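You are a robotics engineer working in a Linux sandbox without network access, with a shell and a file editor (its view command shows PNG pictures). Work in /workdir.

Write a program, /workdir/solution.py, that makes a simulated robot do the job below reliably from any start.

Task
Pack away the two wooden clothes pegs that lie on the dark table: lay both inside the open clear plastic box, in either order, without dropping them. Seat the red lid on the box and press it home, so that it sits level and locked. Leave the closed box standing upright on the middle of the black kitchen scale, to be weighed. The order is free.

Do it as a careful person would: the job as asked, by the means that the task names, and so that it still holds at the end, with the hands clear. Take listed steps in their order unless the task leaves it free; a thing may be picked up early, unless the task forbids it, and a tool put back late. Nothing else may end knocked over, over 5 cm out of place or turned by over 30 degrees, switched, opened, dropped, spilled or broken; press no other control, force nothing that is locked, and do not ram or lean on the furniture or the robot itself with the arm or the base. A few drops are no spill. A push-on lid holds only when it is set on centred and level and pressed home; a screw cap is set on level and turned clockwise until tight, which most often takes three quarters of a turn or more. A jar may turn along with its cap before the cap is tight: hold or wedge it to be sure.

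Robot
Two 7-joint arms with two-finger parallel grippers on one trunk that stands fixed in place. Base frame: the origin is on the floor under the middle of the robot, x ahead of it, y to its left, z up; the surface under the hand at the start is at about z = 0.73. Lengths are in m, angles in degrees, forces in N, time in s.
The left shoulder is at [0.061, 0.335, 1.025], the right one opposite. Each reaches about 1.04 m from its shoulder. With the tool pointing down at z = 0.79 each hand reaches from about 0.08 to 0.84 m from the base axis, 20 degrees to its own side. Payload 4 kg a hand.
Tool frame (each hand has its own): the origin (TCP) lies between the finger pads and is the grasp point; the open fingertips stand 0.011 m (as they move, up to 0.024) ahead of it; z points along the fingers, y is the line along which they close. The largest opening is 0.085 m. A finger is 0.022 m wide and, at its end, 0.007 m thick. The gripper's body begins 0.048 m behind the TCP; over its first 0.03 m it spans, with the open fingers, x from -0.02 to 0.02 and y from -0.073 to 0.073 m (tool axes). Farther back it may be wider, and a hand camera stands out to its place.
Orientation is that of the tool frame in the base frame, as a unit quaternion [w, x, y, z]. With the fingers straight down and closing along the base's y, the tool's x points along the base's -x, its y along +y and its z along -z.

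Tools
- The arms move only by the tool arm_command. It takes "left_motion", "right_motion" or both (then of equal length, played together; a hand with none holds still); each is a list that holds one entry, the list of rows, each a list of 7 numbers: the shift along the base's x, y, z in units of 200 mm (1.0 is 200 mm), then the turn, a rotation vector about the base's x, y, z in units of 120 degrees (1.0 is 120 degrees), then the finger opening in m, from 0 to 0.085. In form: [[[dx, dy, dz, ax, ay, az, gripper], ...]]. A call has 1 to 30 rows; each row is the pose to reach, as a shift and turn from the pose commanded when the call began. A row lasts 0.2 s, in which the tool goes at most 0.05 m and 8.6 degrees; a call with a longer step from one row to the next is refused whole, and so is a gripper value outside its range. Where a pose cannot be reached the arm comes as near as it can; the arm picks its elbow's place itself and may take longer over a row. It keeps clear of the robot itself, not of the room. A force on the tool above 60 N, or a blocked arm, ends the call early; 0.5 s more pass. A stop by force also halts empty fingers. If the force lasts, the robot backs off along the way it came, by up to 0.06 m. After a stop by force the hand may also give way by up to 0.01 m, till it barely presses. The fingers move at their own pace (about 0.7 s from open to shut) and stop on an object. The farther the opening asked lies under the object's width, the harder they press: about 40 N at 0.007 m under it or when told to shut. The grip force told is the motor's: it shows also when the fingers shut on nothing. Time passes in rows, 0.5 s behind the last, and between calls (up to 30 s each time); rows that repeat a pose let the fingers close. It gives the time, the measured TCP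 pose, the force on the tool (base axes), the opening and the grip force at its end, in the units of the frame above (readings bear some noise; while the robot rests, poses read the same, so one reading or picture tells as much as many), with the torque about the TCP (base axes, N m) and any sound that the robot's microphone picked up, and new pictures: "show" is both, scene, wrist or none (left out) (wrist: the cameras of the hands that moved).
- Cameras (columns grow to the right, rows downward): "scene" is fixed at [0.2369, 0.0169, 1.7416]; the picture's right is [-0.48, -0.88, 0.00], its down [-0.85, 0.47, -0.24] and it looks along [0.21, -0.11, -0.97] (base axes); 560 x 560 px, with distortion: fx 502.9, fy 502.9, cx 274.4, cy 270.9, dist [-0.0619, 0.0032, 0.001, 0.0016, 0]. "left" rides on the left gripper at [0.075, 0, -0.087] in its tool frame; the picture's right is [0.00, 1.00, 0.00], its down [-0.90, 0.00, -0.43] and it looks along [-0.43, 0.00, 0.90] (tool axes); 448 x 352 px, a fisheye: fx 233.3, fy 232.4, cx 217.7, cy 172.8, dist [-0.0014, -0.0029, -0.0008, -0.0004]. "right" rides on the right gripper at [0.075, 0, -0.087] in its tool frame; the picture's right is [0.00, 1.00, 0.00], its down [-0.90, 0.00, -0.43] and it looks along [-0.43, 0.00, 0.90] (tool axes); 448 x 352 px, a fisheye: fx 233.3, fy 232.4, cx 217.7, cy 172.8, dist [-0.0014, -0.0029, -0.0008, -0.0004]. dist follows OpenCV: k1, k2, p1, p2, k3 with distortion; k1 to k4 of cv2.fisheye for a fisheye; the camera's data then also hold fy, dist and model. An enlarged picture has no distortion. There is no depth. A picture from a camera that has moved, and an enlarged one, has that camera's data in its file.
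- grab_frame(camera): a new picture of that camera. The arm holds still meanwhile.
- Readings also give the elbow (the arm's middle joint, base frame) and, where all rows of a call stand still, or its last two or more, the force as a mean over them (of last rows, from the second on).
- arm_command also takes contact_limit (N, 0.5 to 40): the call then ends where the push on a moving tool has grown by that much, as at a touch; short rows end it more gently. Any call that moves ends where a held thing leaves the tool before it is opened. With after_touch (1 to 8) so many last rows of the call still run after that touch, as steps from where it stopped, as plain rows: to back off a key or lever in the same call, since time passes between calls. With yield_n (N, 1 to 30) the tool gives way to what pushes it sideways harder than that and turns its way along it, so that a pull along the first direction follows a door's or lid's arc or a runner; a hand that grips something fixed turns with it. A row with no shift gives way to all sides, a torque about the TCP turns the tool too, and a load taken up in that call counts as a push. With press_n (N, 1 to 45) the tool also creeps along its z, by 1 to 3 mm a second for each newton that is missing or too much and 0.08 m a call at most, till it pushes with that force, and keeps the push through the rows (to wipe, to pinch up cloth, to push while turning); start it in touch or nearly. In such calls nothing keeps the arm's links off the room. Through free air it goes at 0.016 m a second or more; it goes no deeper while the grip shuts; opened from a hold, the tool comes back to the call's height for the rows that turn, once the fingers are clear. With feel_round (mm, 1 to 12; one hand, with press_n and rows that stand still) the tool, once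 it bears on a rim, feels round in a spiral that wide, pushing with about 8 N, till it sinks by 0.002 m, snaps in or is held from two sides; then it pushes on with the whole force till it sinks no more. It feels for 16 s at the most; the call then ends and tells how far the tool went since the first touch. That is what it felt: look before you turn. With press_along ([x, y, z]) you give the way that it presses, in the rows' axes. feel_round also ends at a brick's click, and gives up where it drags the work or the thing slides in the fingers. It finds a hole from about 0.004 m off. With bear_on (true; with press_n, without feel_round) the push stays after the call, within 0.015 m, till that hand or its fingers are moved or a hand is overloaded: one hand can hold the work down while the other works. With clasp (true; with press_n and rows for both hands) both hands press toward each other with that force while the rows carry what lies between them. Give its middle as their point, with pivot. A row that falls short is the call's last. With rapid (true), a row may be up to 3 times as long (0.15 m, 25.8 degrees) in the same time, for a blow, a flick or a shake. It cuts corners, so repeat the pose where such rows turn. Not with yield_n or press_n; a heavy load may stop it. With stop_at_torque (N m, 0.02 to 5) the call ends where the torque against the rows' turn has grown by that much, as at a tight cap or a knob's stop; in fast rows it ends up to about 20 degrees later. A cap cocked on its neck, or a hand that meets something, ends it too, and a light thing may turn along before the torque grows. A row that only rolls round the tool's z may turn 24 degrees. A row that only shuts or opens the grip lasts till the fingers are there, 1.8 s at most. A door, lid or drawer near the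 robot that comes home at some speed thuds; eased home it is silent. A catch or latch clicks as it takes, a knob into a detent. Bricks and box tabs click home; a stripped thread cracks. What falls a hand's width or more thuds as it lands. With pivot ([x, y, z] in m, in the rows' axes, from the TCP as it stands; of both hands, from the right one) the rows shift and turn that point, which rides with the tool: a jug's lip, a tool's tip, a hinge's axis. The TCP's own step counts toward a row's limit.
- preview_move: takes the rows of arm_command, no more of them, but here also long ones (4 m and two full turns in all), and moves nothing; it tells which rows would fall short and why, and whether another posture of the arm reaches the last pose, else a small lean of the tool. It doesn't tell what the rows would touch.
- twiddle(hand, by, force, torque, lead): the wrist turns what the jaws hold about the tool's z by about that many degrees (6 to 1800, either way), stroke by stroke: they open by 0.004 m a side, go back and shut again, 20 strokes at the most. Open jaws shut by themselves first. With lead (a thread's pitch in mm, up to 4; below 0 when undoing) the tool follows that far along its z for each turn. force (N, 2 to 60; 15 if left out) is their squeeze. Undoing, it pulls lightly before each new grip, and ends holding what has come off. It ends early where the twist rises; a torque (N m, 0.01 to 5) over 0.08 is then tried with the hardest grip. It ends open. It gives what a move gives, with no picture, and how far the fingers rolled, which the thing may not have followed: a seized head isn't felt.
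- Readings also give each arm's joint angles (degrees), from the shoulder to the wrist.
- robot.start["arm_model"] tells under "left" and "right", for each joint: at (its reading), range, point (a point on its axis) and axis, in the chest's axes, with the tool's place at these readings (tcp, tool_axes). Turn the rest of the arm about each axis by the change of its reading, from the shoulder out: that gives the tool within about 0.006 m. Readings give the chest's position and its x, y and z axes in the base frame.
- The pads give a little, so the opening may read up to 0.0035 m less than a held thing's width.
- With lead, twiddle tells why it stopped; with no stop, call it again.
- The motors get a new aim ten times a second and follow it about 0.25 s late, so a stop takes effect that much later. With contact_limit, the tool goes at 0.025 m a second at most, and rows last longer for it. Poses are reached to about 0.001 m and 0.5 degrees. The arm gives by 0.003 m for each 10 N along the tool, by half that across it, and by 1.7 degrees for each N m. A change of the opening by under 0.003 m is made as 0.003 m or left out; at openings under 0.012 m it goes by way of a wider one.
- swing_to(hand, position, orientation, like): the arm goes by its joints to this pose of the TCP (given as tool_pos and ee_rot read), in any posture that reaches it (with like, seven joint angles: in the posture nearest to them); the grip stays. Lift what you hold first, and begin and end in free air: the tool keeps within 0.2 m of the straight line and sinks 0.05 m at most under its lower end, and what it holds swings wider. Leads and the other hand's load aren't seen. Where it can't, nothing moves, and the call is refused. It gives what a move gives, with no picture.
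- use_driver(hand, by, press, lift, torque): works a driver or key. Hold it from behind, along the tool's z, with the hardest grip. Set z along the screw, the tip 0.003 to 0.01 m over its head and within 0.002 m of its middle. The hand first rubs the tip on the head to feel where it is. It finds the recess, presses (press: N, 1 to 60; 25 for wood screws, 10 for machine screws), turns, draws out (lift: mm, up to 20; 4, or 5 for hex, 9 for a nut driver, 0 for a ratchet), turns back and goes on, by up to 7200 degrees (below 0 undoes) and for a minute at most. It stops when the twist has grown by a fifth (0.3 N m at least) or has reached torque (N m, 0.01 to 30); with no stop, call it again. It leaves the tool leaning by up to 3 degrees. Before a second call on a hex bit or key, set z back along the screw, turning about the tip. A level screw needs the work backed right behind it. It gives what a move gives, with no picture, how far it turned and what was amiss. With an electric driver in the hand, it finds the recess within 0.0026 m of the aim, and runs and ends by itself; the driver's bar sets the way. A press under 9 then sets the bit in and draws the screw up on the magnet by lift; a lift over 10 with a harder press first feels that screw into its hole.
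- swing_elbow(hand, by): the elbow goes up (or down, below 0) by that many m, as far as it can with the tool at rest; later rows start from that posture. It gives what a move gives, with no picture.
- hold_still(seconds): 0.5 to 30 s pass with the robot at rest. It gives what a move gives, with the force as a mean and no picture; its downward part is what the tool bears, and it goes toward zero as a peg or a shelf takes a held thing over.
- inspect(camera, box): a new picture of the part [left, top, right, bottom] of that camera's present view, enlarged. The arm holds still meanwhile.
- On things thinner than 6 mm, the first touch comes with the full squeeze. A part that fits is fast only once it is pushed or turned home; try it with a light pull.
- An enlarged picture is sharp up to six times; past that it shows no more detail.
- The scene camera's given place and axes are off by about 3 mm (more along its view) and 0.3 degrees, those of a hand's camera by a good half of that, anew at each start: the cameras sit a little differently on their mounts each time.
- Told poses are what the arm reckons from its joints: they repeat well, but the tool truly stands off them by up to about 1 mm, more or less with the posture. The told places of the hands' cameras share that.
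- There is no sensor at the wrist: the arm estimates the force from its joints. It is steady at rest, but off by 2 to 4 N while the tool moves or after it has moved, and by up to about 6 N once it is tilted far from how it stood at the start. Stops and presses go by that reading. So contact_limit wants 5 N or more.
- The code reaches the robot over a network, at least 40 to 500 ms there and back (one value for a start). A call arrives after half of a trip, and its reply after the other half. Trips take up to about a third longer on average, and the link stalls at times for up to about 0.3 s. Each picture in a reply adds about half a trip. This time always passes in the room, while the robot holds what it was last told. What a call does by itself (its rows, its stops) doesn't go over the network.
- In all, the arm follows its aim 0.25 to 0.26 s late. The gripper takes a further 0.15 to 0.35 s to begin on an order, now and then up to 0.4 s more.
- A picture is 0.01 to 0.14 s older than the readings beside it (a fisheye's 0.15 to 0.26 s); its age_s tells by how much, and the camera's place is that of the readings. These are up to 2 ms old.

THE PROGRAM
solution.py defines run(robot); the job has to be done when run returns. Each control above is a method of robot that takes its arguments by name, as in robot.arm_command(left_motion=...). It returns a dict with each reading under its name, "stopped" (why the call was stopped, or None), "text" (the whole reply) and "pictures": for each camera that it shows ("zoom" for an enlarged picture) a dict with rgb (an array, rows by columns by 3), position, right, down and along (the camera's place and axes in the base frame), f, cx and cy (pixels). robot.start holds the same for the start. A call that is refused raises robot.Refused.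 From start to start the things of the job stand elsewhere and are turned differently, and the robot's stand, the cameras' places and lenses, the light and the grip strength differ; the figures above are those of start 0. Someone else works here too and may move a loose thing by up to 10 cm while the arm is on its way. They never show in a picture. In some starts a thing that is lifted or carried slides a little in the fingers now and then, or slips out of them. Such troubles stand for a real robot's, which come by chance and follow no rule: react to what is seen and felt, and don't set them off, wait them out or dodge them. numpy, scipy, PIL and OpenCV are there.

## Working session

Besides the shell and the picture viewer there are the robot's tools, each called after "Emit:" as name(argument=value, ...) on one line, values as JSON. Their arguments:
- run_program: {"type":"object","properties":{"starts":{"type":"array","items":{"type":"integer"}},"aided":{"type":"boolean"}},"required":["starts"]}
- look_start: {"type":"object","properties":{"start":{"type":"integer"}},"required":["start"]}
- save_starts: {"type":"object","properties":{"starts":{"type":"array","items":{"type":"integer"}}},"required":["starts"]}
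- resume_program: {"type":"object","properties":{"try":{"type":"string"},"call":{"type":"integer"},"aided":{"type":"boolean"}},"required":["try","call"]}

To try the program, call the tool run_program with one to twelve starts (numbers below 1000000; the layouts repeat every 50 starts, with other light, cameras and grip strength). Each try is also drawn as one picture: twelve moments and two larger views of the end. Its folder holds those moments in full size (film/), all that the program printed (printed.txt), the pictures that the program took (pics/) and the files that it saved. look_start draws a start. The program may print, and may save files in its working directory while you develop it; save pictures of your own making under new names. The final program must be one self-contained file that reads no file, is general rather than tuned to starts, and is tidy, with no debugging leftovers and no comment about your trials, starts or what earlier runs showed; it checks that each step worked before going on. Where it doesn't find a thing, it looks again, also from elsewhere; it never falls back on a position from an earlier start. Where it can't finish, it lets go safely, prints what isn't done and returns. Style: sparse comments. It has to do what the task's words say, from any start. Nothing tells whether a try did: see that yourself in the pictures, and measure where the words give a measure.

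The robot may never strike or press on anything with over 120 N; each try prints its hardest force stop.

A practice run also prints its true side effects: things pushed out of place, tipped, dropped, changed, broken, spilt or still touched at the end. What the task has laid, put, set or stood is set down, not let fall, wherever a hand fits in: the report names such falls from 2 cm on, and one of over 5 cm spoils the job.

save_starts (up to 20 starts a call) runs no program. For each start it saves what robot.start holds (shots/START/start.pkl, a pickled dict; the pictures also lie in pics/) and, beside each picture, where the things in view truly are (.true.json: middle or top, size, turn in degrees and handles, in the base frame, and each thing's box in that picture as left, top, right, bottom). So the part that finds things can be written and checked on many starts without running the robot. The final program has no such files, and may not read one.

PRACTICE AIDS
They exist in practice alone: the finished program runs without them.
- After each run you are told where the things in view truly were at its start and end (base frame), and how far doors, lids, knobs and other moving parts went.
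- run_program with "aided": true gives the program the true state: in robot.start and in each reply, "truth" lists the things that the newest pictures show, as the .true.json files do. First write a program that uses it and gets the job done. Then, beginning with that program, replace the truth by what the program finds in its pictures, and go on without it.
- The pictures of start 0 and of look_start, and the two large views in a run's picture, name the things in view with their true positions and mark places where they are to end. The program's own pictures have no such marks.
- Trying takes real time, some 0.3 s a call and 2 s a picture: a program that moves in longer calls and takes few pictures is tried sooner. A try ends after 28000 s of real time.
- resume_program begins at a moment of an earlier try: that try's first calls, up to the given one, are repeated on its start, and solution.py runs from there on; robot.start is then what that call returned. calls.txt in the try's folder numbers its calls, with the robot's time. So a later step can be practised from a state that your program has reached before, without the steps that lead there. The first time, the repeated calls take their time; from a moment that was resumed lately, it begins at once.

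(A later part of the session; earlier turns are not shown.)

View /workdir/dev/m0.png

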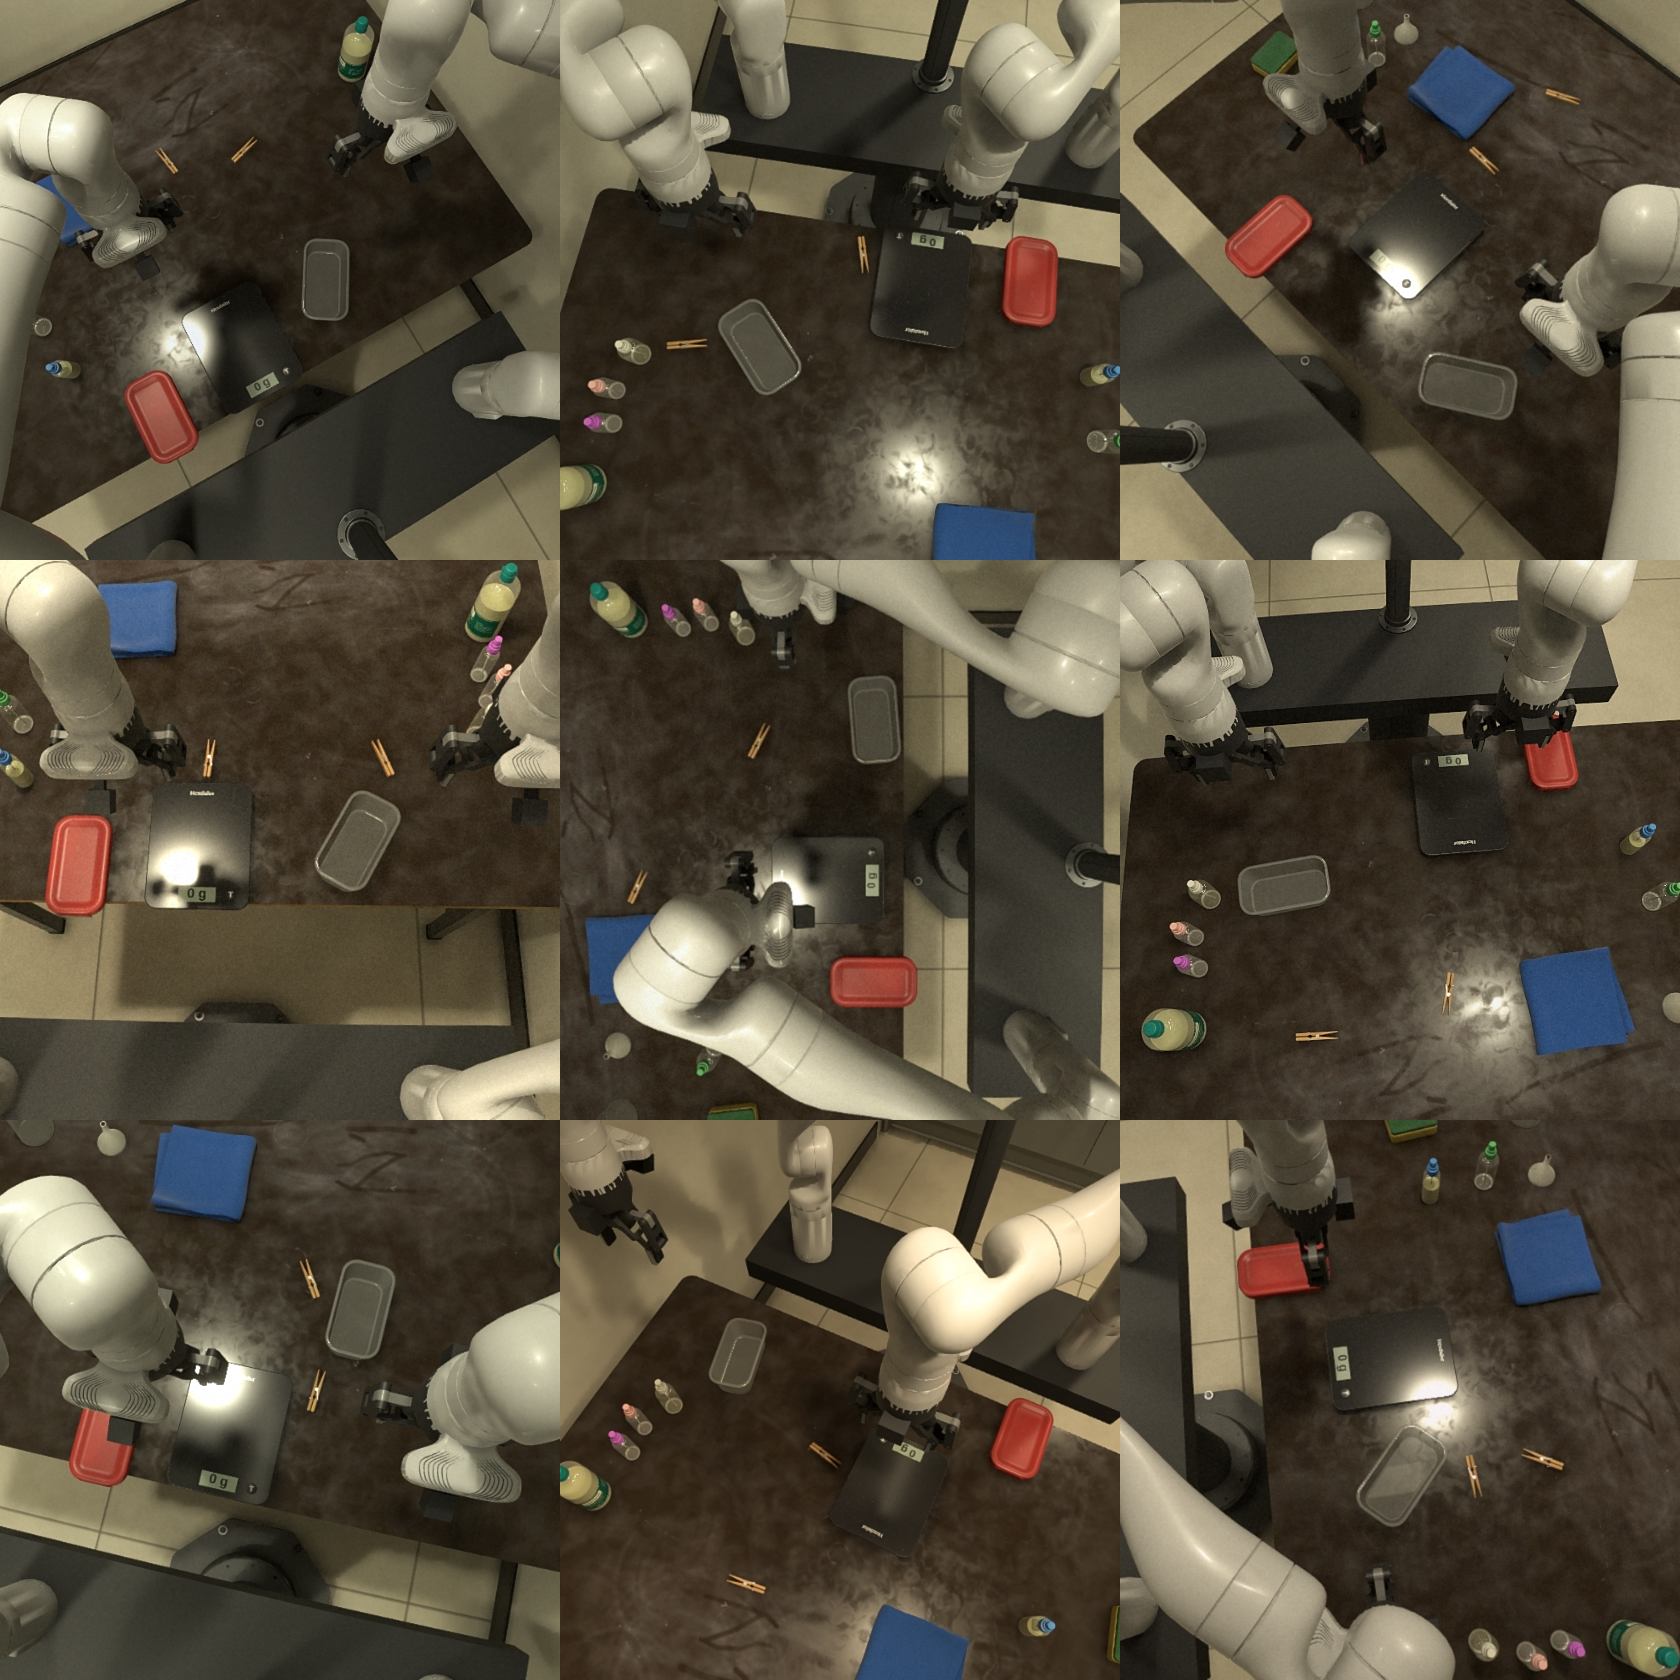

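View /workdir/dev/m9.png

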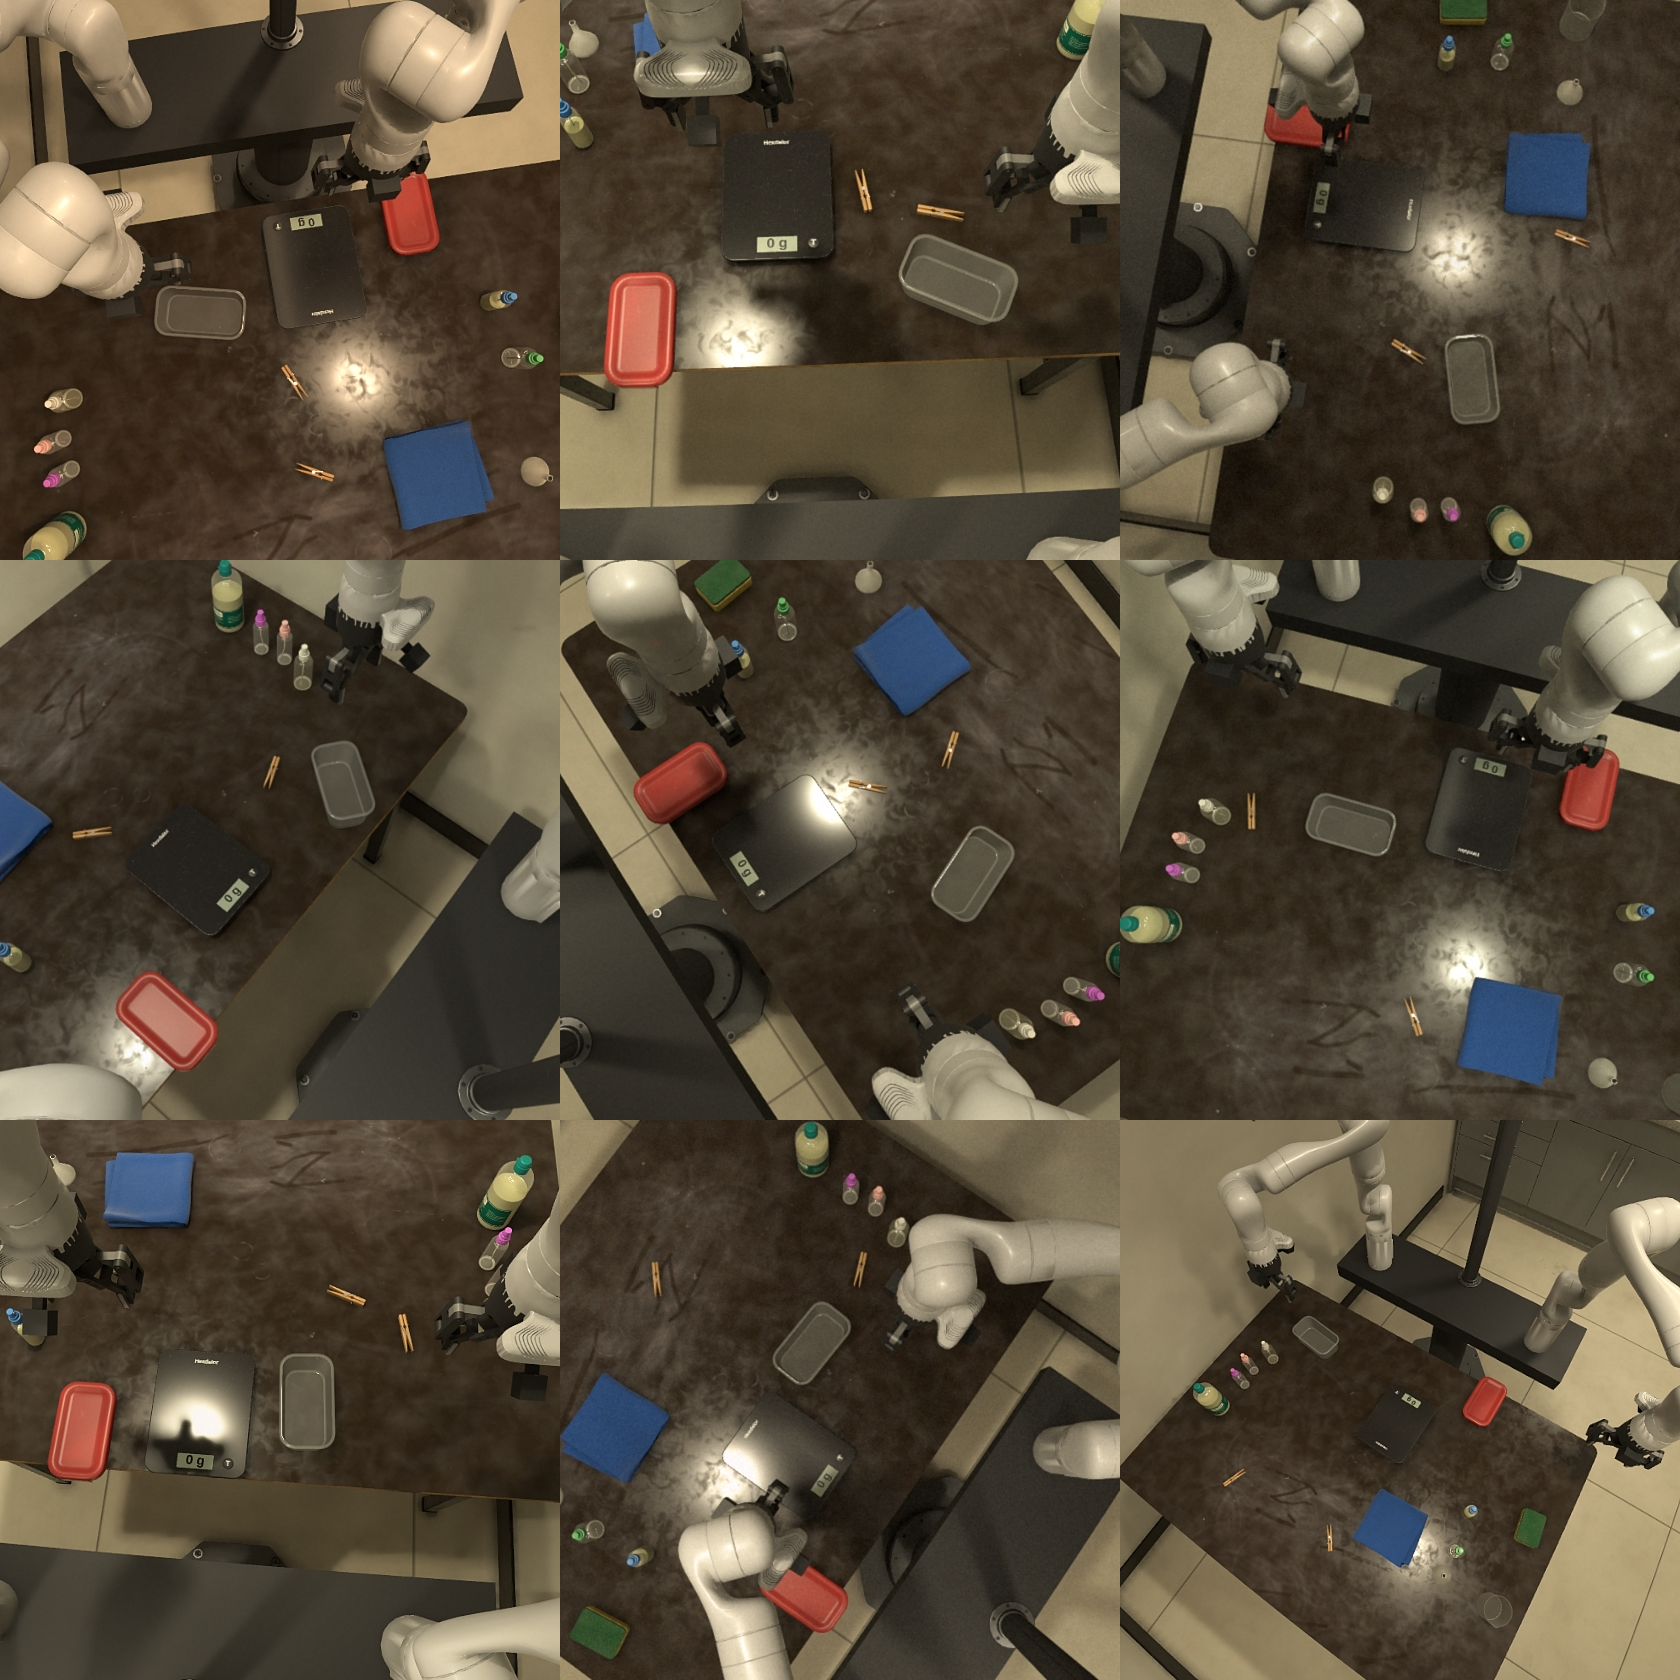

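```bash
cd /workdir && cat > dev/summ2.py <<'E'
import json,pickle,numpy as np
np.set_printoptions(precision=2,suppress=True,linewidth=200)
seen=set()
for i in range(50):
    s=pickle.load(open(f'shots/{i}/start.pkl','rb'))
    p=s['pictures']['scene']
    if i<25: print(i,p['position'],p['along'],p['f'],p['rgb'].shape,p.get('model'),np.array(s['left_tool_pos']),np.array(s['left_ee_rot']),np.array(s['right_tool_pos']),np.array(s['right_ee_rot']),s['chest position'][2],s['pictures']['left']['f'],s['pictures']['left'].get('model'))
    for c in ['scene','left','right']:
        for t in json.load(open(f'shots/{i}/pics/000_{c}.true.json'))['things']:
            if t['name'] not in seen and 'spray' not in t['name'] and 'tube' not in t['name']:
                seen.add(t['name']); print('   ',t)
E
python3 dev/summ2.py
```

```text
0 [0.24 0.02 1.74] [ 0.21 -0.11 -0.97] 502.9 (560, 560, 3) radial [0.54 0.08 1.02] [-0.  0.  1.  0.] [ 0.47 -0.27  1.07] [0. 0. 1. 0.] 1.0249 233.3 fisheye
    {'name': 'clothes peg', 'centre': [0.79, -0.014, 0.735], 'size': [0.072, 0.012, 0.01], 'yaw': -171.0, 'tilt': 0, 'foot_top_z': [0.73, 0.74], 'box': [155, 148, 179, 175]}
    {'name': 'kit box', 'centre': [0.385, -0.175, 0.76], 'size': [0.162, 0.09, 0.061], 'yaw': -32.0, 'tilt': 0, 'foot_top_z': [0.73, 0.791], 'box': [301, 238, 349, 321]}
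    {'name': 'kitchen scale pan', 'top': [0.372, 0.03, 0.748], 'size': [0.146, 0.14], 'yaw': -90.0}
    {'name': 'kitchen scale', 'centre': [0.354, 0.03, 0.739], 'size': [0.17, 0.22, 0.018], 'yaw': -90.0, 'tilt': 0, 'foot_top_z': [0.73, 0.748], 'box': [182, 281, 303, 414]}
1 [ 0.7  -0.09  1.73] [-0.28 -0.05 -0.96] 556.8 (560, 560, 3) radial [0.37 0.03 1.01] [-0.  0.  1.  0.] [ 0.45 -0.3   1.03] [0. 0. 1. 0.] 1.0249 233.3 fisheye
    {'name': 'kitchen scale tare button', 'centre': [0.316, -0.025, 0.749], 'handles': [[0.316, -0.025, 0.751]], 'moves': 'slides', 'axis': [0.0, 0.0, -1.0], 'now': -0.0, 'shut_open': [0.0, 0.002], 'box': [334, 232, 344, 240]}
    {'name': 'lid', 'centre': [0.36, 0.23, 0.738], 'size': [0.17, 0.098, 0.017], 'yaw': 180.0, 'tilt': 0, 'foot_top_z': [0.73, 0.747], 'box': [440, 236, 498, 328]}
2 [ 0.21 -0.27  1.78] [ 0.21  0.2  -0.96] 578.9 (560, 560, 3) radial [0.45 0.08 1.05] [0. 0. 1. 0.] [ 0.45 -0.31  1.08] [0. 0. 1. 0.] 1.0248 233.3 fisheye
3 [ 0.15 -0.1   1.69] [ 0.33  0.   -0.94] 597.7 (560, 560, 3) radial [0.45 0.08 1.03] [0. 0. 1. 0.] [ 0.43 -0.33  1.07] [0. 0. 1. 0.] 1.0248 233.3 fisheye
4 [ 0.41 -0.08  1.81] [ 0.03  0.01 -1.  ] 549.6 (560, 560, 3) radial [0.54 0.03 1.08] [ 0.  0.  1. -0.] [ 0.5  -0.37  1.  ] [0. 0. 1. 0.] 1.0247 233.3 fisheye
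    {'name': 'flip lid of the solution bottle', 'centre': [0.844, -0.489, 0.893], 'handles': [[0.849, -0.476, 0.89]], 'moves': 'turns', 'axis': [0.94, -0.34, 0.0], 'pivot': [0.84, -0.501, 0.888], 'now': -0.0, 'shut_open': [0.0, 150.0], 'box': [29, 23, 44, 39]}
5 [ 0.83 -0.08  1.74] [-0.35  0.03 -0.94] 551.8 (560, 560, 3) radial [0.44 0.12 1.04] [0. 0. 1. 0.] [ 0.47 -0.27  1.06] [0. 0. 1. 0.] 1.0248 233.3 fisheye
6 [ 0.33 -0.01  1.7 ] [ 0.16  0.04 -0.99] 581.4 (560, 560, 3) radial [0.44 0.14 1.06] [ 0. -0.  1.  0.] [ 0.43 -0.15  1.1 ] [0. 0. 1. 0.] 1.0247 233.3 fisheye
7 [0.8  0.09 1.72] [-0.39 -0.19 -0.9 ] 511.3 (560, 560, 3) radial [0.54 0.06 1.07] [0. 0. 1. 0.] [ 0.46 -0.43  1.11] [0. 0. 1. 0.] 1.0248 233.3 fisheye
8 [ 0.5  -0.29  1.72] [ 0.04  0.25 -0.97] 584.1 (560, 560, 3) radial [0.45 0.1  1.04] [0. 0. 1. 0.] [ 0.48 -0.38  1.  ] [0. 0. 1. 0.] 1.0247 233.3 fisheye
9 [ 0.59 -0.12  1.74] [-0.15  0.02 -0.99] 530.8 (560, 560, 3) radial [0.37 0.04 1.03] [0. 0. 1. 0.] [ 0.47 -0.28  1.04] [0. 0. 1. 0.] 1.0248 233.3 fisheye
10 [ 0.15 -0.04  1.66] [ 0.34 -0.01 -0.94] 654.6 (560, 560, 3) radial [0.54 0.06 1.08] [0. 0. 1. 0.] [ 0.46 -0.28  1.01] [0. 0. 1. 0.] 1.0248 233.3 fisheye
11 [ 0.66 -0.2   2.12] [-0.02  0.15 -0.99] 717.4 (560, 560, 3) radial [0.51 0.17 1.03] [0. 0. 1. 0.] [ 0.49 -0.24  1.05] [0. 0. 1. 0.] 1.0248 233.3 fisheye
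12 [0.16 0.25 1.81] [ 0.27 -0.33 -0.9 ] 640.0 (560, 560, 3) radial [0.48 0.55 1.03] [0. 0. 1. 0.] [ 0.46 -0.3   1.07] [0. 0. 1. 0.] 1.0248 233.3 fisheye
    {'name': 'sponge', 'centre': [0.69, 0.52, 0.746], 'corners': [[0.65, 0.484, 0.733], [0.739, 0.496, 0.733], [0.73, 0.556, 0.747], [0.642, 0.543, 0.759]], 'top_z': 0.762}
13 [ 0.47 -0.06  1.74] [ 0.07  0.11 -0.99] 550.3 (560, 560, 3) radial [0.48 0.25 1.02] [0. 0. 1. 0.] [ 0.48 -0.25  1.08] [0. 0. 1. 0.] 1.0248 233.3 fisheye
14 [ 0.74 -0.02  1.77] [-0.18 -0.05 -0.98] 543.7 (560, 560, 3) radial [0.45 0.11 1.04] [ 0.  0.  1. -0.] [ 0.45 -0.3   1.06] [ 0.  0.  1. -0.] 1.0248 233.3 fisheye
15 [ 0.15 -0.12  1.7 ] [ 0.3   0.02 -0.95] 579.6 (560, 560, 3) radial [0.44 0.12 1.1 ] [0. 0. 1. 0.] [ 0.42 -0.35  1.08] [ 0. -0.  1. -0.] 1.0248 233.3 fisheye
16 [ 0.42 -0.07  2.16] [ 0.05 -0.07 -1.  ] 717.4 (560, 560, 3) radial [0.45 0.08 1.05] [ 0.  0.  1. -0.] [ 0.44 -0.32  1.05] [0. 0. 1. 0.] 1.0247 233.3 fisheye
17 [0.9  0.28 1.88] [-0.34 -0.22 -0.92] 380.2 (560, 560, 3) radial [0.46 0.58 1.05] [0. 0. 1. 0.] [ 0.51 -0.36  1.02] [0. 0. 1. 0.] 1.0248 233.3 fisheye
18 [ 0.69 -0.32  1.79] [-0.19  0.17 -0.97] 553.7 (560, 560, 3) radial [0.45 0.07 1.09] [-0.  0.  1.  0.] [ 0.47 -0.43  1.02] [0. 0. 1. 0.] 1.0246 233.3 fisheye
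19 [0.7  0.31 1.74] [-0.09 -0.41 -0.91] 543.6 (560, 560, 3) radial [0.45 0.08 1.03] [0. 0. 1. 0.] [ 0.4  -0.22  1.1 ] [0. 0. 1. 0.] 1.0248 233.3 fisheye
20 [ 0.78 -0.22  1.71] [-0.29  0.04 -0.96] 501.1 (560, 560, 3) radial [0.38 0.   1.01] [0. 0. 1. 0.] [ 0.47 -0.42  1.02] [0. 0. 1. 0.] 1.0248 233.3 fisheye
21 [ 0.41 -0.16  1.78] [ 0.15  0.13 -0.98] 565.0 (560, 560, 3) radial [0.51 0.18 1.02] [0. 0. 1. 0.] [ 0.51 -0.36  1.03] [0. 0. 1. 0.] 1.0249 233.3 fisheye
22 [ 0.66 -0.06  1.76] [-0.21 -0.02 -0.98] 483.7 (560, 560, 3) radial [0.46 0.06 1.11] [0. 0. 1. 0.] [ 0.46 -0.36  1.04] [0. 0. 1. 0.] 1.0247 233.3 fisheye
23 [0.84 0.03 1.81] [-0.3  -0.15 -0.94] 523.4 (560, 560, 3) radial [0.45 0.08 1.07] [0. 0. 1. 0.] [ 0.43 -0.33  1.09] [0. 0. 1. 0.] 1.0247 233.3 fisheye
24 [ 0.77 -0.13  1.76] [-0.13 -0.05 -0.99] 484.7 (560, 560, 3) radial [0.37 0.04 1.02] [ 0. -0.  1. -0.] [ 0.47 -0.34  1.03] [ 0.  0.  1. -0.] 1.0248 233.3 fisheye
    {'name': 'teal cap', 'centre': [0.794, -0.489, 0.883], 'size': [0.026, 0.026, 0.02], 'yaw': 160.0, 'tilt': 0, 'foot_top_z': [0.873, 0.893], 'box': [-11, 343, 6, 361]}
    {'name': 'folded duster', 'centre': [0.849, 0.185, 0.741], 'corners': [[0.775, 0.104, 0.734], [0.933, 0.108, 0.739], [0.926, 0.266, 0.733], [0.767, 0.257, 0.755]], 'top_z': 0.765, 'own_corners': [[0.926, 0.266, 0.733], [0.916, 0.269, 0.739], [0.91, 0.281, 0.742], [0.927, 0.26, 0.75]], 'lies_open': 0.27, 'box': [504, 233, 568, 355]}
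```

```bash
cd /workdir && cat > dev/base.py <<'E'
import numpy as np, cv2, pickle
from scipy.spatial.transform import Rotation as Rot
np.set_printoptions(precision=4,suppress=True,linewidth=200)
DOWN = Rot.from_quat([0,1,0,0])
def down(yaw=0.,pitch=0.):
    # pitch>0: fingers lean toward +x of the yawed frame
    return Rot.from_euler('z',yaw,degrees=True)*Rot.from_euler('y',-pitch,degrees=True)*DOWN
class B:
    def __init__(s,robot):
        s.robot=robot; s.r=robot.start; s.grip={h:s.r[h+'_width'] for h in ('left','right')}; s.n=0
        s.truth={}
        s.note(robot.start)
    def note(s,r):
        if 'left_tool_pos' in r: s.r=r
        t=r.get('truth')
        if t:
            if isinstance(t,dict): t=t.get('things',t)
            s.last_truth=t
            for x in t: s.truth[x['name']]=x
        return r
    def pos(s,h): return np.array(s.r[h+'_tool_pos'])
    def rot(s,h):
        q=s.r[h+'_ee_rot']; return Rot.from_quat([q[1],q[2],q[3],q[0]])
    def rows(s,h,pos=None,rot=None,grip=None,step=0.045,ang=8.,n=None):
        d=np.zeros(3) if pos is None else np.array(pos)-s.pos(h)
        w=np.zeros(3) if rot is None else (rot*s.rot(h).inv()).as_rotvec(degrees=True)
        if grip is not None: s.grip[h]=grip
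        n=n or int(max(1,np.ceil(np.linalg.norm(d)/step),np.ceil(np.linalg.norm(w)/ang)))
        n=min(n,30)
        return [[*(d*k/n/0.2),*(w*k/n/120),s.grip[h]] for k in range(1,n+1)]
    def move(s,h,pos=None,rot=None,grip=None,step=0.045,ang=8.,hold=0,**kw):
        R=s.rows(h,pos,rot,grip,step,ang); R=(R+[R[-1]]*hold)[:30]
        R=[[float(x) for x in r] for r in R]
        r=s.note(s.robot.arm_command(**{h+'_motion':[R]},**kw))
        s.say(h,r,pos)
        return r
    def say(s,h,r,pos=None):
        extra=[l for l in r['text'].split('\n') if not l.startswith(('left_','right_','chest','time_s'))]
        print(f"t={r['time_s']} {h} aim",None if pos is None else np.array(pos),'at',s.pos(h),'q',r[h+'_ee_rot'],'F',r[h+'_force'],'M',r[h+'_moment'],'w',r[h+'_width'],r[h+'_grip_force'],'J',r[h+'_joint angles'],'stop',r['stopped'],extra)
    def save(s,p,name):
        pickle.dump(p,open(f'p{s.n:02d}_{name}.pkl','wb')); s.n+=1
        return p
    def pic(s,cam):
        return s.save(s.note(s.robot.grab_frame(camera=cam))['pictures'][cam],cam)
    def zoom(s,cam,box):
        r=s.note(s.robot.inspect(camera=cam,box=[int(b) for b in box]))
        p=r['pictures']['zoom']
        print('zoom',box,{a:(b.shape if a=='rgb' else b) for a,b in p.items()})
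        return s.save(p,cam+'zoom')
def project(p,X):
    X=np.atleast_2d(X)-p['position']
    x,y,z=X@p['right'],X@p['down'],X@p['along']
    m=p.get('model'); k=p.get('dist')
    if m=='fisheye':
        r=np.hypot(x,y)+1e-12; t=np.arctan2(r,z); td=t*(1+k[0]*t**2+k[1]*t**4+k[2]*t**6+k[3]*t**8)
        a,b=x/r*td,y/r*td
    else:
        a,b=x/z,y/z
        if m=='radial':
            r2=a*a+b*b; g=1+k[0]*r2+k[1]*r2**2+k[4]*r2**3
            a,b=a*g+2*k[2]*a*b+k[3]*(r2+2*a*a),b*g+k[2]*(r2+2*b*b)+2*k[3]*a*b
    return np.stack([p['cx']+p['f']*a,p['cy']+p.get('fy',p['f'])*b],-1)
def zoom_at(b,cam,p,X,half):
    u=project(p,X)[0]; h=half/np.linalg.norm(np.array(X)-p['position'])*p['f']
    return b.zoom(cam,[u[0]-h,u[1]-h,u[0]+h,u[1]+h])
E
cat > dev/e1.py <<'E'
def run(robot):
    b=B(robot)
    print(robot.start['truth'])
    L=np.array(b.truth['lid']['centre']); X=np.array(b.truth['kit box']['centre'])
    b.move('left',[L[0]+0.05,L[1],0.86],down(0))
    p=b.pic('left')
    r=robot.inspect(camera='left',box=[100,0,340,240]); print(r['text'],list(r.keys()))
    zoom_at(b,'left',p,L+[0.06,0,0],0.06)
    # low view on the lid from the left
    b.move('left',[L[0]-0.05,L[1]+0.12,0.9],down(-90,0))
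    b.move('left',[L[0]-0.05,L[1]+0.08,0.80],down(-90,45))
    p=b.pic('left')
    zoom_at(b,'left',p,L+[-0.06,0,0],0.06)
    b.move('right',[X[0]-0.06,X[1]+0.06,0.95],down(-47,0))
    b.move('right',[X[0]-0.06,X[1]+0.06,0.83],down(-47,45))
    p=b.pic('right')
    zoom_at(b,'right',p,X,0.09)
    p=b.pic('scene')
    zoom_at(b,'scene',p,L,0.1)
    zoom_at(b,'scene',p,X,0.1)
    zoom_at(b,'scene',p,[0.581,-0.375,0.735],0.05)
E
cat dev/base.py dev/e1.py > solution.py
```

```text
(no output)
```

Emit:
run_program(starts=[1], aided=true)

```text
start 1: the program crashed; ended at 0 s after 1 calls; force stops 0; side effects: none; picture: runs/004_start1/film.png
truly, at the start (base frame, m): clothes peg middle [0.36, -0.086, 0.735], turned -165.0 degrees; kit box middle [0.569, -0.237, 0.76], turned 43.0 degrees; clothes peg middle [0.581, -0.375, 0.735], turned -76.0 degrees; kitchen scale pan top [0.42, 0.03, 0.748], turned -90.0 degrees; kitchen scale middle [0.402, 0.03, 0.739], turned -90.0 degrees; kitchen scale tare button middle [0.316, -0.025, 0.749], slid to -0.0 (shut 0.0, open 0.002); white spray button middle [0.612, -0.455, 0.839], slid to -0.0 (shut 0.0, open 0.005); white spray head middle [0.612, -0.455, 0.807], turned 70.0 degrees; lid middle [0.36, 0.23, 0.738], turned 180.0 degrees; white-topped spray bottle middle [0.612, -0.455, 0.777], turned 70.0 degrees; pink spray button middle [0.682, -0.482, 0.837], slid to -0.0 (shut 0.0, open 0.005); dip tube of the white head middle [0.612, -0.451, 0.756], turned to -0.1 degrees (shut -32.0, open 32.0); pink spray head middle [0.682, -0.482, 0.805], turned -140.0 degrees; purple spray button middle [0.739, -0.473, 0.837], slid to -0.0 (shut 0.0, open 0.005); blue spray button middle [0.522, 0.35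, 0.837], slid to -0.0 (shut 0.0, open 0.005); pink-topped spray bottle middle [0.682, -0.482, 0.776], turned -140.0 degrees
truly, at the end (base frame, m): clothes peg middle [0.36, -0.086, 0.735], turned -165.0 degrees; kit box middle [0.569, -0.237, 0.76], turned 43.0 degrees; clothes peg middle [0.581, -0.375, 0.735], turned -76.0 degrees; kitchen scale pan top [0.42, 0.03, 0.748], turned -90.0 degrees; kitchen scale middle [0.402, 0.03, 0.739], turned -90.0 degrees; kitchen scale tare button middle [0.316, -0.025, 0.749], slid to -0.0 (shut 0.0, open 0.002); white spray button middle [0.612, -0.455, 0.839], slid to -0.0 (shut 0.0, open 0.005); white spray head middle [0.612, -0.455, 0.807], turned 70.0 degrees; lid middle [0.36, 0.23, 0.738], turned 180.0 degrees; white-topped spray bottle middle [0.612, -0.455, 0.777], turned 70.0 degrees; pink spray button middle [0.682, -0.482, 0.837], slid to -0.0 (shut 0.0, open 0.005); dip tube of the white head middle [0.612, -0.451, 0.756], turned to -0.1 degrees (shut -32.0, open 32.0); pink spray head middle [0.682, -0.482, 0.805], turned -140.0 degrees; purple spray button middle [0.739, -0.473, 0.837], slid to -0.0 (shut 0.0, open 0.005); blue spray button middle [0.522, 0.35, 0.837], slid to -0.0 (shut 0.0, open 0.005); pink-topped spray bottle middle [0.682, -0.482, 0.776], turned -140.0 degrees
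truly, parts that move: kitchen scale tare button slides from 0 (shut) to 2 (open) mm: -0 at the start, -0 to -0 on the way, -0 at the end; white spray button slides from 0 (shut) to 5 (open) mm: -0 at the start, -0 to -0 on the way, -0 at the end; pink spray button slides from 0 (shut) to 5 (open) mm: -0 at the start, -0 to -0 on the way, -0 at the end; dip tube of the white head turns from -32 (shut) to 32 (open) degrees: -0.1 at the start, -0.1 to -0.1 on the way, -0.1 at the end; purple spray button slides from 0 (shut) to 5 (open) mm: -0 at the start, -0 to -0 on the way, -0 at the end; blue spray button slides from 0 (shut) to 5 (open) mm: -0 at the start, -0 to -0 on the way, -0 at the end
'shut_open': [0.0, 0.002]}, {'name': 'white spray button', 'centre': [0.612, -0.455, 0.839], 'handles': [[0.612, -0.455, 0.845]], 'moves': 'slides', 'axis': [0.0, 0.0, -1.0], 'now': -0.0, 'shut_open': [0.0, 0.005]}, {'name': 'white spray head', 'centre': [0.612, -0.455, 0.807], 'size': [0.021, 0.021, 0.051], 'yaw': 70.0, 'tilt': 0, 'foot_top_z': [0.782, 0.833]}, {'name': 'lid', 'centre': [0.36, 0.23, 0.738], 'size': [0.17, 0.098, 0.017], 'yaw': 180.0, 'tilt': 0, 'foot_top_z': [0.73, 0.747]}, {'name': 'white-topped spray bottle', 'centre': [0.612, -0.455, 0.777], 'size': [0.038, 0.038, 0.094], 'yaw': 70.0, 'tilt': 0, 'foot_top_z': [0.73, 0.824]}, {'name': 'pink spray button', 'centre': [0.682, -0.482, 0.837], 'handles': [[0.682, -0.482, 0.843]], 'moves': 'slides', 'axis': [0.0, 0.0, -1.0], 'now': -0.0, 'shut_open': [0.0, 0.005]}, {'name': 'dip tube of the white head', 'centre': [0.612, -0.451, 0.756], 'moves': 'turns', 'axis': [0.98, 0.17, 0.0], 'pivot': [0.612, -0.455, 0.782], 'now': -0.1, 'shut_open': [-32.0, 32.0]}, {'name': 'pink spray head', 'centre': [0.682, -0.482, 0.805],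 'size': [0.021, 0.021, 0.051], 'yaw': -140.0, 'tilt': 0, 'foot_top_z': [0.78, 0.831]}, {'name': 'purple spray button', 'centre': [0.739, -0.473, 0.837], 'handles': [[0.739, -0.473, 0.843]], 'moves': 'slides', 'axis': [0.0, 0.0, -1.0], 'now': -0.0, 'shut_open': [0.0, 0.005]}, {'name': 'blue spray button', 'centre': [0.522, 0.35, 0.837], 'handles': [[0.522, 0.35, 0.843]], 'moves': 'slides', 'axis': [0.0, 0.0, -1.0], 'now': -0.0, 'shut_open': [0.0, 0.005]}, {'name': 'pink-topped spray bottle', 'centre': [0.682, -0.482, 0.776], 'size': [0.032, 0.032, 0.092], 'yaw': -140.0, 'tilt': 0, 'foot_top_z': [0.73, 0.822]}]
Traceback (most recent call last):
  File "solution.py", line 70, in run
    b.move('left',[L[0]+0.05,L[1],0.86],down(0))
    ~~~~~~^^^^^^^^^^^^^^^^^^^^^^^^^^^^^^^^^^^^^^
  File "solution.py", line 34, in move
    r=s.note(s.robot.arm_command(**{h+'_motion':[R]},**kw))
             ~~~~~~~~~~~~~~~~~~~^^^^^^^^^^^^^^^^^^^^^^^^^^
Refused: 0.0851 is not a number from 0 to 0.085
```

```bash
cd /workdir && sed -i "s/s.grip={h:s.r\[h+'_width'\] for/s.grip={h:float(np.clip(s.r[h+'_width'],0,0.085)) for/" dev/base.py && sed -i "/print(robot.start\['truth'\])/d" dev/e1.py && cat dev/base.py dev/e1.py > solution.py
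```

```text
(no output)
```

Emit:
run_program(starts=[1], aided=true)

```text
start 1: the program ran to its end; ended at 12 s after 16 calls; force stops 0; side effects: none; picture: runs/005_start1/film.png
truly, at the start (base frame, m): clothes peg middle [0.36, -0.086, 0.735], turned -165.0 degrees; kit box middle [0.569, -0.237, 0.76], turned 43.0 degrees; clothes peg middle [0.581, -0.375, 0.735], turned -76.0 degrees; kitchen scale pan top [0.42, 0.03, 0.748], turned -90.0 degrees; kitchen scale middle [0.402, 0.03, 0.739], turned -90.0 degrees; kitchen scale tare button middle [0.316, -0.025, 0.749], slid to -0.0 (shut 0.0, open 0.002); white spray button middle [0.612, -0.455, 0.839], slid to -0.0 (shut 0.0, open 0.005); white spray head middle [0.612, -0.455, 0.807], turned 70.0 degrees; lid middle [0.36, 0.23, 0.738], turned 180.0 degrees; white-topped spray bottle middle [0.612, -0.455, 0.777], turned 70.0 degrees; pink spray button middle [0.682, -0.482, 0.837], slid to -0.0 (shut 0.0, open 0.005); dip tube of the white head middle [0.612, -0.451, 0.756], turned to -0.1 degrees (shut -32.0, open 32.0); pink spray head middle [0.682, -0.482, 0.805], turned -140.0 degrees; purple spray button middle [0.739, -0.473, 0.837], slid to -0.0 (shut 0.0, open 0.005); blue spray button middle [0.522, 0.35, 0.837], slid to -0.0 (shut 0.0, open 0.005); pink-topped spray bottle middle [0.682, -0.482, 0.776], turned -140.0 degrees
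truly, at the end (base frame, m): clothes peg middle [0.36, -0.086, 0.735], turned -165.0 degrees; kit box middle [0.569, -0.237, 0.76], turned 43.0 degrees; clothes peg middle [0.581, -0.375, 0.735], turned -76.0 degrees; kitchen scale pan top [0.42, 0.03, 0.748], turned -90.0 degrees; lid middle [0.36, 0.23, 0.738], turned 180.0 degrees; blue spray button middle [0.522, 0.35, 0.837], slid to -0.0 (shut 0.0, open 0.005); blue spray head middle [0.522, 0.35, 0.805], turned 0.0 degrees; blue-topped spray bottle middle [0.522, 0.35, 0.776], turned 0.0 degrees; kitchen scale middle [0.402, 0.03, 0.739], turned -90.0 degrees; white spray head middle [0.612, -0.455, 0.807], turned 70.0 degrees; white spray button middle [0.612, -0.455, 0.839], slid to -0.0 (shut 0.0, open 0.005); dip tube of the white head middle [0.612, -0.451, 0.756], turned to -0.1 degrees (shut -32.0, open 32.0); white-topped spray bottle middle [0.612, -0.455, 0.777], turned 70.0 degrees; green spray button middle [0.632, 0.37, 0.839], slid to -0.0 (shut 0.0, open 0.005); green spray head middle [0.632, 0.37, 0.807], turned -120.0 degrees; green-topped spray bottle middle [0.632, 0.37, 0.777], turned -120.0 degrees
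truly, parts that move: kitchen scale tare button slides from 0 (shut) to 2 (open) mm: -0 at the start, -0 to -0 on the way, -0 at the end; white spray button slides from 0 (shut) to 5 (open) mm: -0 at the start, -0 to -0 on the way, -0 at the end; pink spray button slides from 0 (shut) to 5 (open) mm: -0 at the start, -0 to -0 on the way, -0 at the end; dip tube of the white head turns from -32 (shut) to 32 (open) degrees: -0.1 at the start, -0.1 to -0.1 on the way, -0.1 at the end; purple spray button slides from 0 (shut) to 5 (open) mm: -0 at the start, -0 to -0 on the way, -0 at the end; blue spray button slides from 0 (shut) to 5 (open) mm: -0 at the start, -0 to -0 on the way, -0 at the end; green spray button slides from 0 (shut) to 5 (open) mm: -0 at the start, -0 to -0 on the way, -0 at the end; dip tube of the green head turns from -32 (shut) to 32 (open) degrees: -0.1 at the start, -0.1 to -0.1 on the way, -0.1 at the end
.float64(159.60216683737372), np.float64(144.699991701845), np.float64(259.9651691627328), np.float64(245.0629940272041)] {'position': array([0.3079, 0.4298, 0.9327]), 'right': array([1.    , 0.0025, 0.0054]), 'down': array([-0.0016, -0.7629,  0.6466]), 'along': array([ 0.0058, -0.6465, -0.7629]), 'f': 983.1, 'cx': 263.6, 'cy': 125.0, 'age_s': 0.195, 'rgb': (448, 448, 3)}
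t=9.4 right aim [ 0.509 -0.177  0.95 ] at [ 0.5092 -0.1766  0.9498] q [0.0, 0.4, 0.917, 0.001] F [0.2, -0.5, 0.8] M [0.12, 0.04, 0.02] w 0.0851 0.0 J [-16.0, 41.3, -61.6, 87.7, 37.3, 73.5, 82.4] stop None ["right joints allow a turn about the tool's z of: [350.0, -110.0]"]
t=11.2 right aim [ 0.509 -0.177  0.83 ] at [ 0.5093 -0.1776  0.8309] q [0.348, 0.368, 0.848, -0.155] F [-2.3, 0.6, -0.5] M [-0.11, -0.25, 0.26] w 0.0851 0.1 J [24.3, 49.3, -33.0, 108.1, 77.1, 73.2, 27.3] stop None ["right joints allow a turn about the tool's z of: [210.0, -150.0]"]
zoom [np.float64(123.94722370406912), np.float64(66.55673429570338), np.float64(319.58698170196385), np.float64(262.1964922935981)] {'position': array([ 0.4306, -0.0936,  0.8398]), 'right': array([ 0.7309,  0.6825, -0.0053]), 'down': array([ 0.2346, -0.2439,  0.941 ]), 'along': array([ 0.641 , -0.689 , -0.3384]), 'f': 461.8, 'cx': 215.2, 'cy': 246.8, 'age_s': 0.202, 'rgb': (448, 448, 3)}
zoom [np.float64(420.727711997962), np.float64(224.37332166206818), np.float64(522.3482937009003), np.float64(325.9939033650064)] {'position': array([ 0.7025, -0.087 ,  1.7295]), 'right': array([-0.16  ,  0.9871,  0.    ]), 'down': array([ 0.946 ,  0.1533, -0.2857]), 'along': array([-0.282 , -0.0457, -0.9583]), 'f': 2990.0, 'cx': -784.3, 'cy': 261.1, 'age_s': 0.041, 'rgb': (560, 560, 3)}
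zoom [np.float64(145.8921154074626), np.float64(287.54906436056825), np.float64(258.36821379648643), np.float64(400.0251627495921)] {'position': array([ 0.7025, -0.087 ,  1.7295]), 'right': array([-0.16  ,  0.9871,  0.    ]), 'down': array([ 0.946 ,  0.1533, -0.2857]), 'along': array([-0.282 , -0.0457, -0.9583]), 'f': 2734.7, 'cx': 640.4, 'cy': -78.8, 'age_s': 0.041, 'rgb': (560, 560, 3)}
zoom [np.float64(101.23826039391108), np.float64(313.4230045244816), np.float64(154.65004631796344), np.float64(366.8347904485339)] {'position': array([ 0.7025, -0.087 ,  1.7295]), 'right': array([-0.16  ,  0.9871,  0.    ]), 'down': array([ 0.946 ,  0.1533, -0.2857]), 'along': array([-0.282 , -0.0457, -0.9583]), 'f': 5767.5, 'cx': 1812.6, 'cy': -434.9, 'age_s': 0.054, 'rgb': (560, 560, 3)}
```

```bash
cd /workdir && ls runs/005_start1 runs/005_start1/pics; head -c 3500 runs/005_start1/printed.txt; cat > dev/mont.py <<'E'
import sys,cv2,numpy as np,glob
def mont(files,out,cols=4,s=448):
    ims=[]
    for f in files:
        im=cv2.imread(f) if isinstance(f,str) else f
        k=s/max(im.shape[:2]); im=cv2.resize(im,None,fx=k,fy=k,interpolation=cv2.INTER_AREA if k<1 else cv2.INTER_CUBIC)
        c=np.zeros((s,s,3),np.uint8); c[:im.shape[0],:im.shape[1]]=im[:s,:s]
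        if isinstance(f,str): cv2.putText(c,f.split('/')[-1],(3,12),0,0.45,(0,255,255),1)
        ims.append(c)
    while len(ims)%cols: ims.append(np.zeros((s,s,3),np.uint8))
    cv2.imwrite(out,np.vstack([np.hstack(ims[i:i+cols]) for i in range(0,len(ims),cols)]))
if __name__=='__main__':
    mont(sys.argv[3:],'/workdir/dev/m.png',int(sys.argv[1]),int(sys.argv[2]))
E
python3 dev/mont.py 4 448 $(ls runs/005_start1/pics/*.png | grep -v 000_)
```

```text
runs/005_start1:
calls.txt
film
film.png
p00_left.pkl
p01_leftzoom.pkl
p02_left.pkl
p03_leftzoom.pkl
p04_right.pkl
p05_rightzoom.pkl
p06_scene.pkl
p07_scenezoom.pkl
p08_scenezoom.pkl
p09_scenezoom.pkl
pics
printed.txt
solution.py

runs/005_start1/pics:
000_left.json
000_left.png
000_right.json
000_right.png
000_scene.json
000_scene.png
002_left.json
002_left.png
003_zoom.json
003_zoom.png
004_zoom.json
004_zoom.png
008_left.json
008_left.png
009_zoom.json
009_zoom.png
013_right.json
013_right.png
014_zoom.json
014_zoom.png
015_scene.json
015_scene.png
016_zoom.json
016_zoom.png
017_zoom.json
017_zoom.png
018_zoom.json
018_zoom.png
t=1.8 left aim [0.41 0.23 0.86] at [0.4096 0.2302 0.8594] q [-0.002, 0.0, 1.0, -0.002] F [1.7, 0.5, -1.4] M [-0.01, 0.4, 0.05] w 0.0851 0.0 J [15.2, 23.1, -0.5, 117.5, -0.1, 39.5, 164.4] stop None ["left joints allow a turn about the tool's z of: [80.0, -360.0]"]
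1.32 times; it has an f, cx and cy of its own ['stopped', 'text', '1.32 times; it has an f, cx and cy of its own', 'truth', 'pictures']
zoom [np.float64(154.46105030960308), np.float64(97.74878245875996), np.float64(278.3089595578219), np.float64(221.59669170697876)] {'position': array([0.3353, 0.2305, 0.9478]), 'right': array([-0.001 ,  1.    ,  0.0021]), 'down': array([ 0.9036, -0.    ,  0.4283]), 'along': array([ 0.4283,  0.0023, -0.9036]), 'f': 791.9, 'cx': 230.2, 'cy': 275.8, 'age_s': 0.184, 'rgb': (448, 448, 3)}
t=5.8 left aim [0.31 0.35 0.9 ] at [0.3111 0.3502 0.9009] q [0.005, 0.706, 0.708, 0.001] F [0.4, 0.0, -1.2] M [0.1, 0.14, -0.02] w 0.0851 0.1 J [-46.2, 81.8, -128.6, 131.5, 56.8, 111.3, 175.2] stop None ["left joints allow a turn about the tool's z of: [0.0, -360.0]"]
t=7.0 left aim [0.31 0.31 0.8 ] at [0.3082 0.3339 0.8673] q [0.094, 0.701, 0.701, -0.09] F [-0.8, 2.2, -0.9] M [-0.31, 0.09, 0.1] w 0.0851 0.1 J [-46.5, 100.6, -140.6, 134.4, 59.4, 117.3, 175.3] stop None ['left hand out of reach, approached as far as the arm can: row 3 (row 3: joint 6, 7 at its end (1 is at the shoulder); short by 0.018 m and 8.0 degrees)', "left joints allow a turn about the tool's z of: [0.0, -360.0]"]
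zoom [np.float64(159.60216683737372), np.float64(144.699991701845), np.float64(259.9651691627328), np.float64(245.0629940272041)] {'position': array([0.3079, 0.4298, 0.9327]), 'right': array([1.    , 0.0025, 0.0054]), 'down': array([-0.0016, -0.7629,  0.6466]), 'along': array([ 0.0058, -0.6465, -0.7629]), 'f': 983.1, 'cx': 263.6, 'cy': 125.0, 'age_s': 0.195, 'rgb': (448, 448, 3)}
t=9.4 right aim [ 0.509 -0.177  0.95 ] at [ 0.5092 -0.1766  0.9498] q [0.0, 0.4, 0.917, 0.001] F [0.2, -0.5, 0.8] M [0.12, 0.04, 0.02] w 0.0851 0.0 J [-16.0, 41.3, -61.6, 87.7, 37.3, 73.5, 82.4] stop None ["right joints allow a turn about the tool's z of: [350.0, -110.0]"]
t=11.2 right aim [ 0.509 -0.177  0.83 ] at [ 0.5093 -0.1776  0.8309] q [0.348, 0.368, 0.848, -0.155] F [-2.3, 0.6, -0.5] M [-0.11, -0.25, 0.26] w 0.0851 0.1 J [24.3, 49.3, -33.0, 108.1, 77.1, 73.2, 27.3] stop None ["right joints allow a turn about the tool's z of: [210.0, -150.0]"]
zoom [np.float64(123.94722370406912), np.float64(66.55673429570338), np.float64(319.58698170196385), np.float64(262.1964922935981)] {'position': array([ 0.4306, -0.0936,  0.8398]), 'right': array([ 0.7309,  0.6825, -0.0053]), 'down': array([ 0.2346, -0.2439,  0.941 ]), 'along': array([ 0.641 , -0.689 , -0.3384]), 'f': 461.8, 'cx': 215.2, 'cy': 246.8, 'age_s': 0.202, 'rgb': (448, 448, 3)}
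zoom [np.float64(420.727711997962), np.float64(224.37332166206818), np.float64(522.3482937009003), np.float64(325.9939033650064)] {'position': array([ 0.7025, -0.087 ,  1.7295]), 'right': array([-0.16  ,  0.9871,  0.    ]), 'down': array([ 0.946 ,  0.1533, -0.2857]), 'along': array([-0.282 , -0.0457, -0.9583]), 'f': 2990.0, 'cx': -784.3, 'cy': 261.1, 'age_s': 0.041, 'rgb': (560, 560, 3)}
zoom [np.float64(145.8921154074626), np.float64(287.54906436056825), np.float64(258.36821379648643), np.float64(400.0251627495921)] {'position': array([ 0.7025, -0.087 ,  1.7295]), 'right': array([-0.16  ,  0.9871,  0.    ]), 'down': array([ 0.946 ,  0.1533, -0.2857]), 'along': array([-0.282 , 
```

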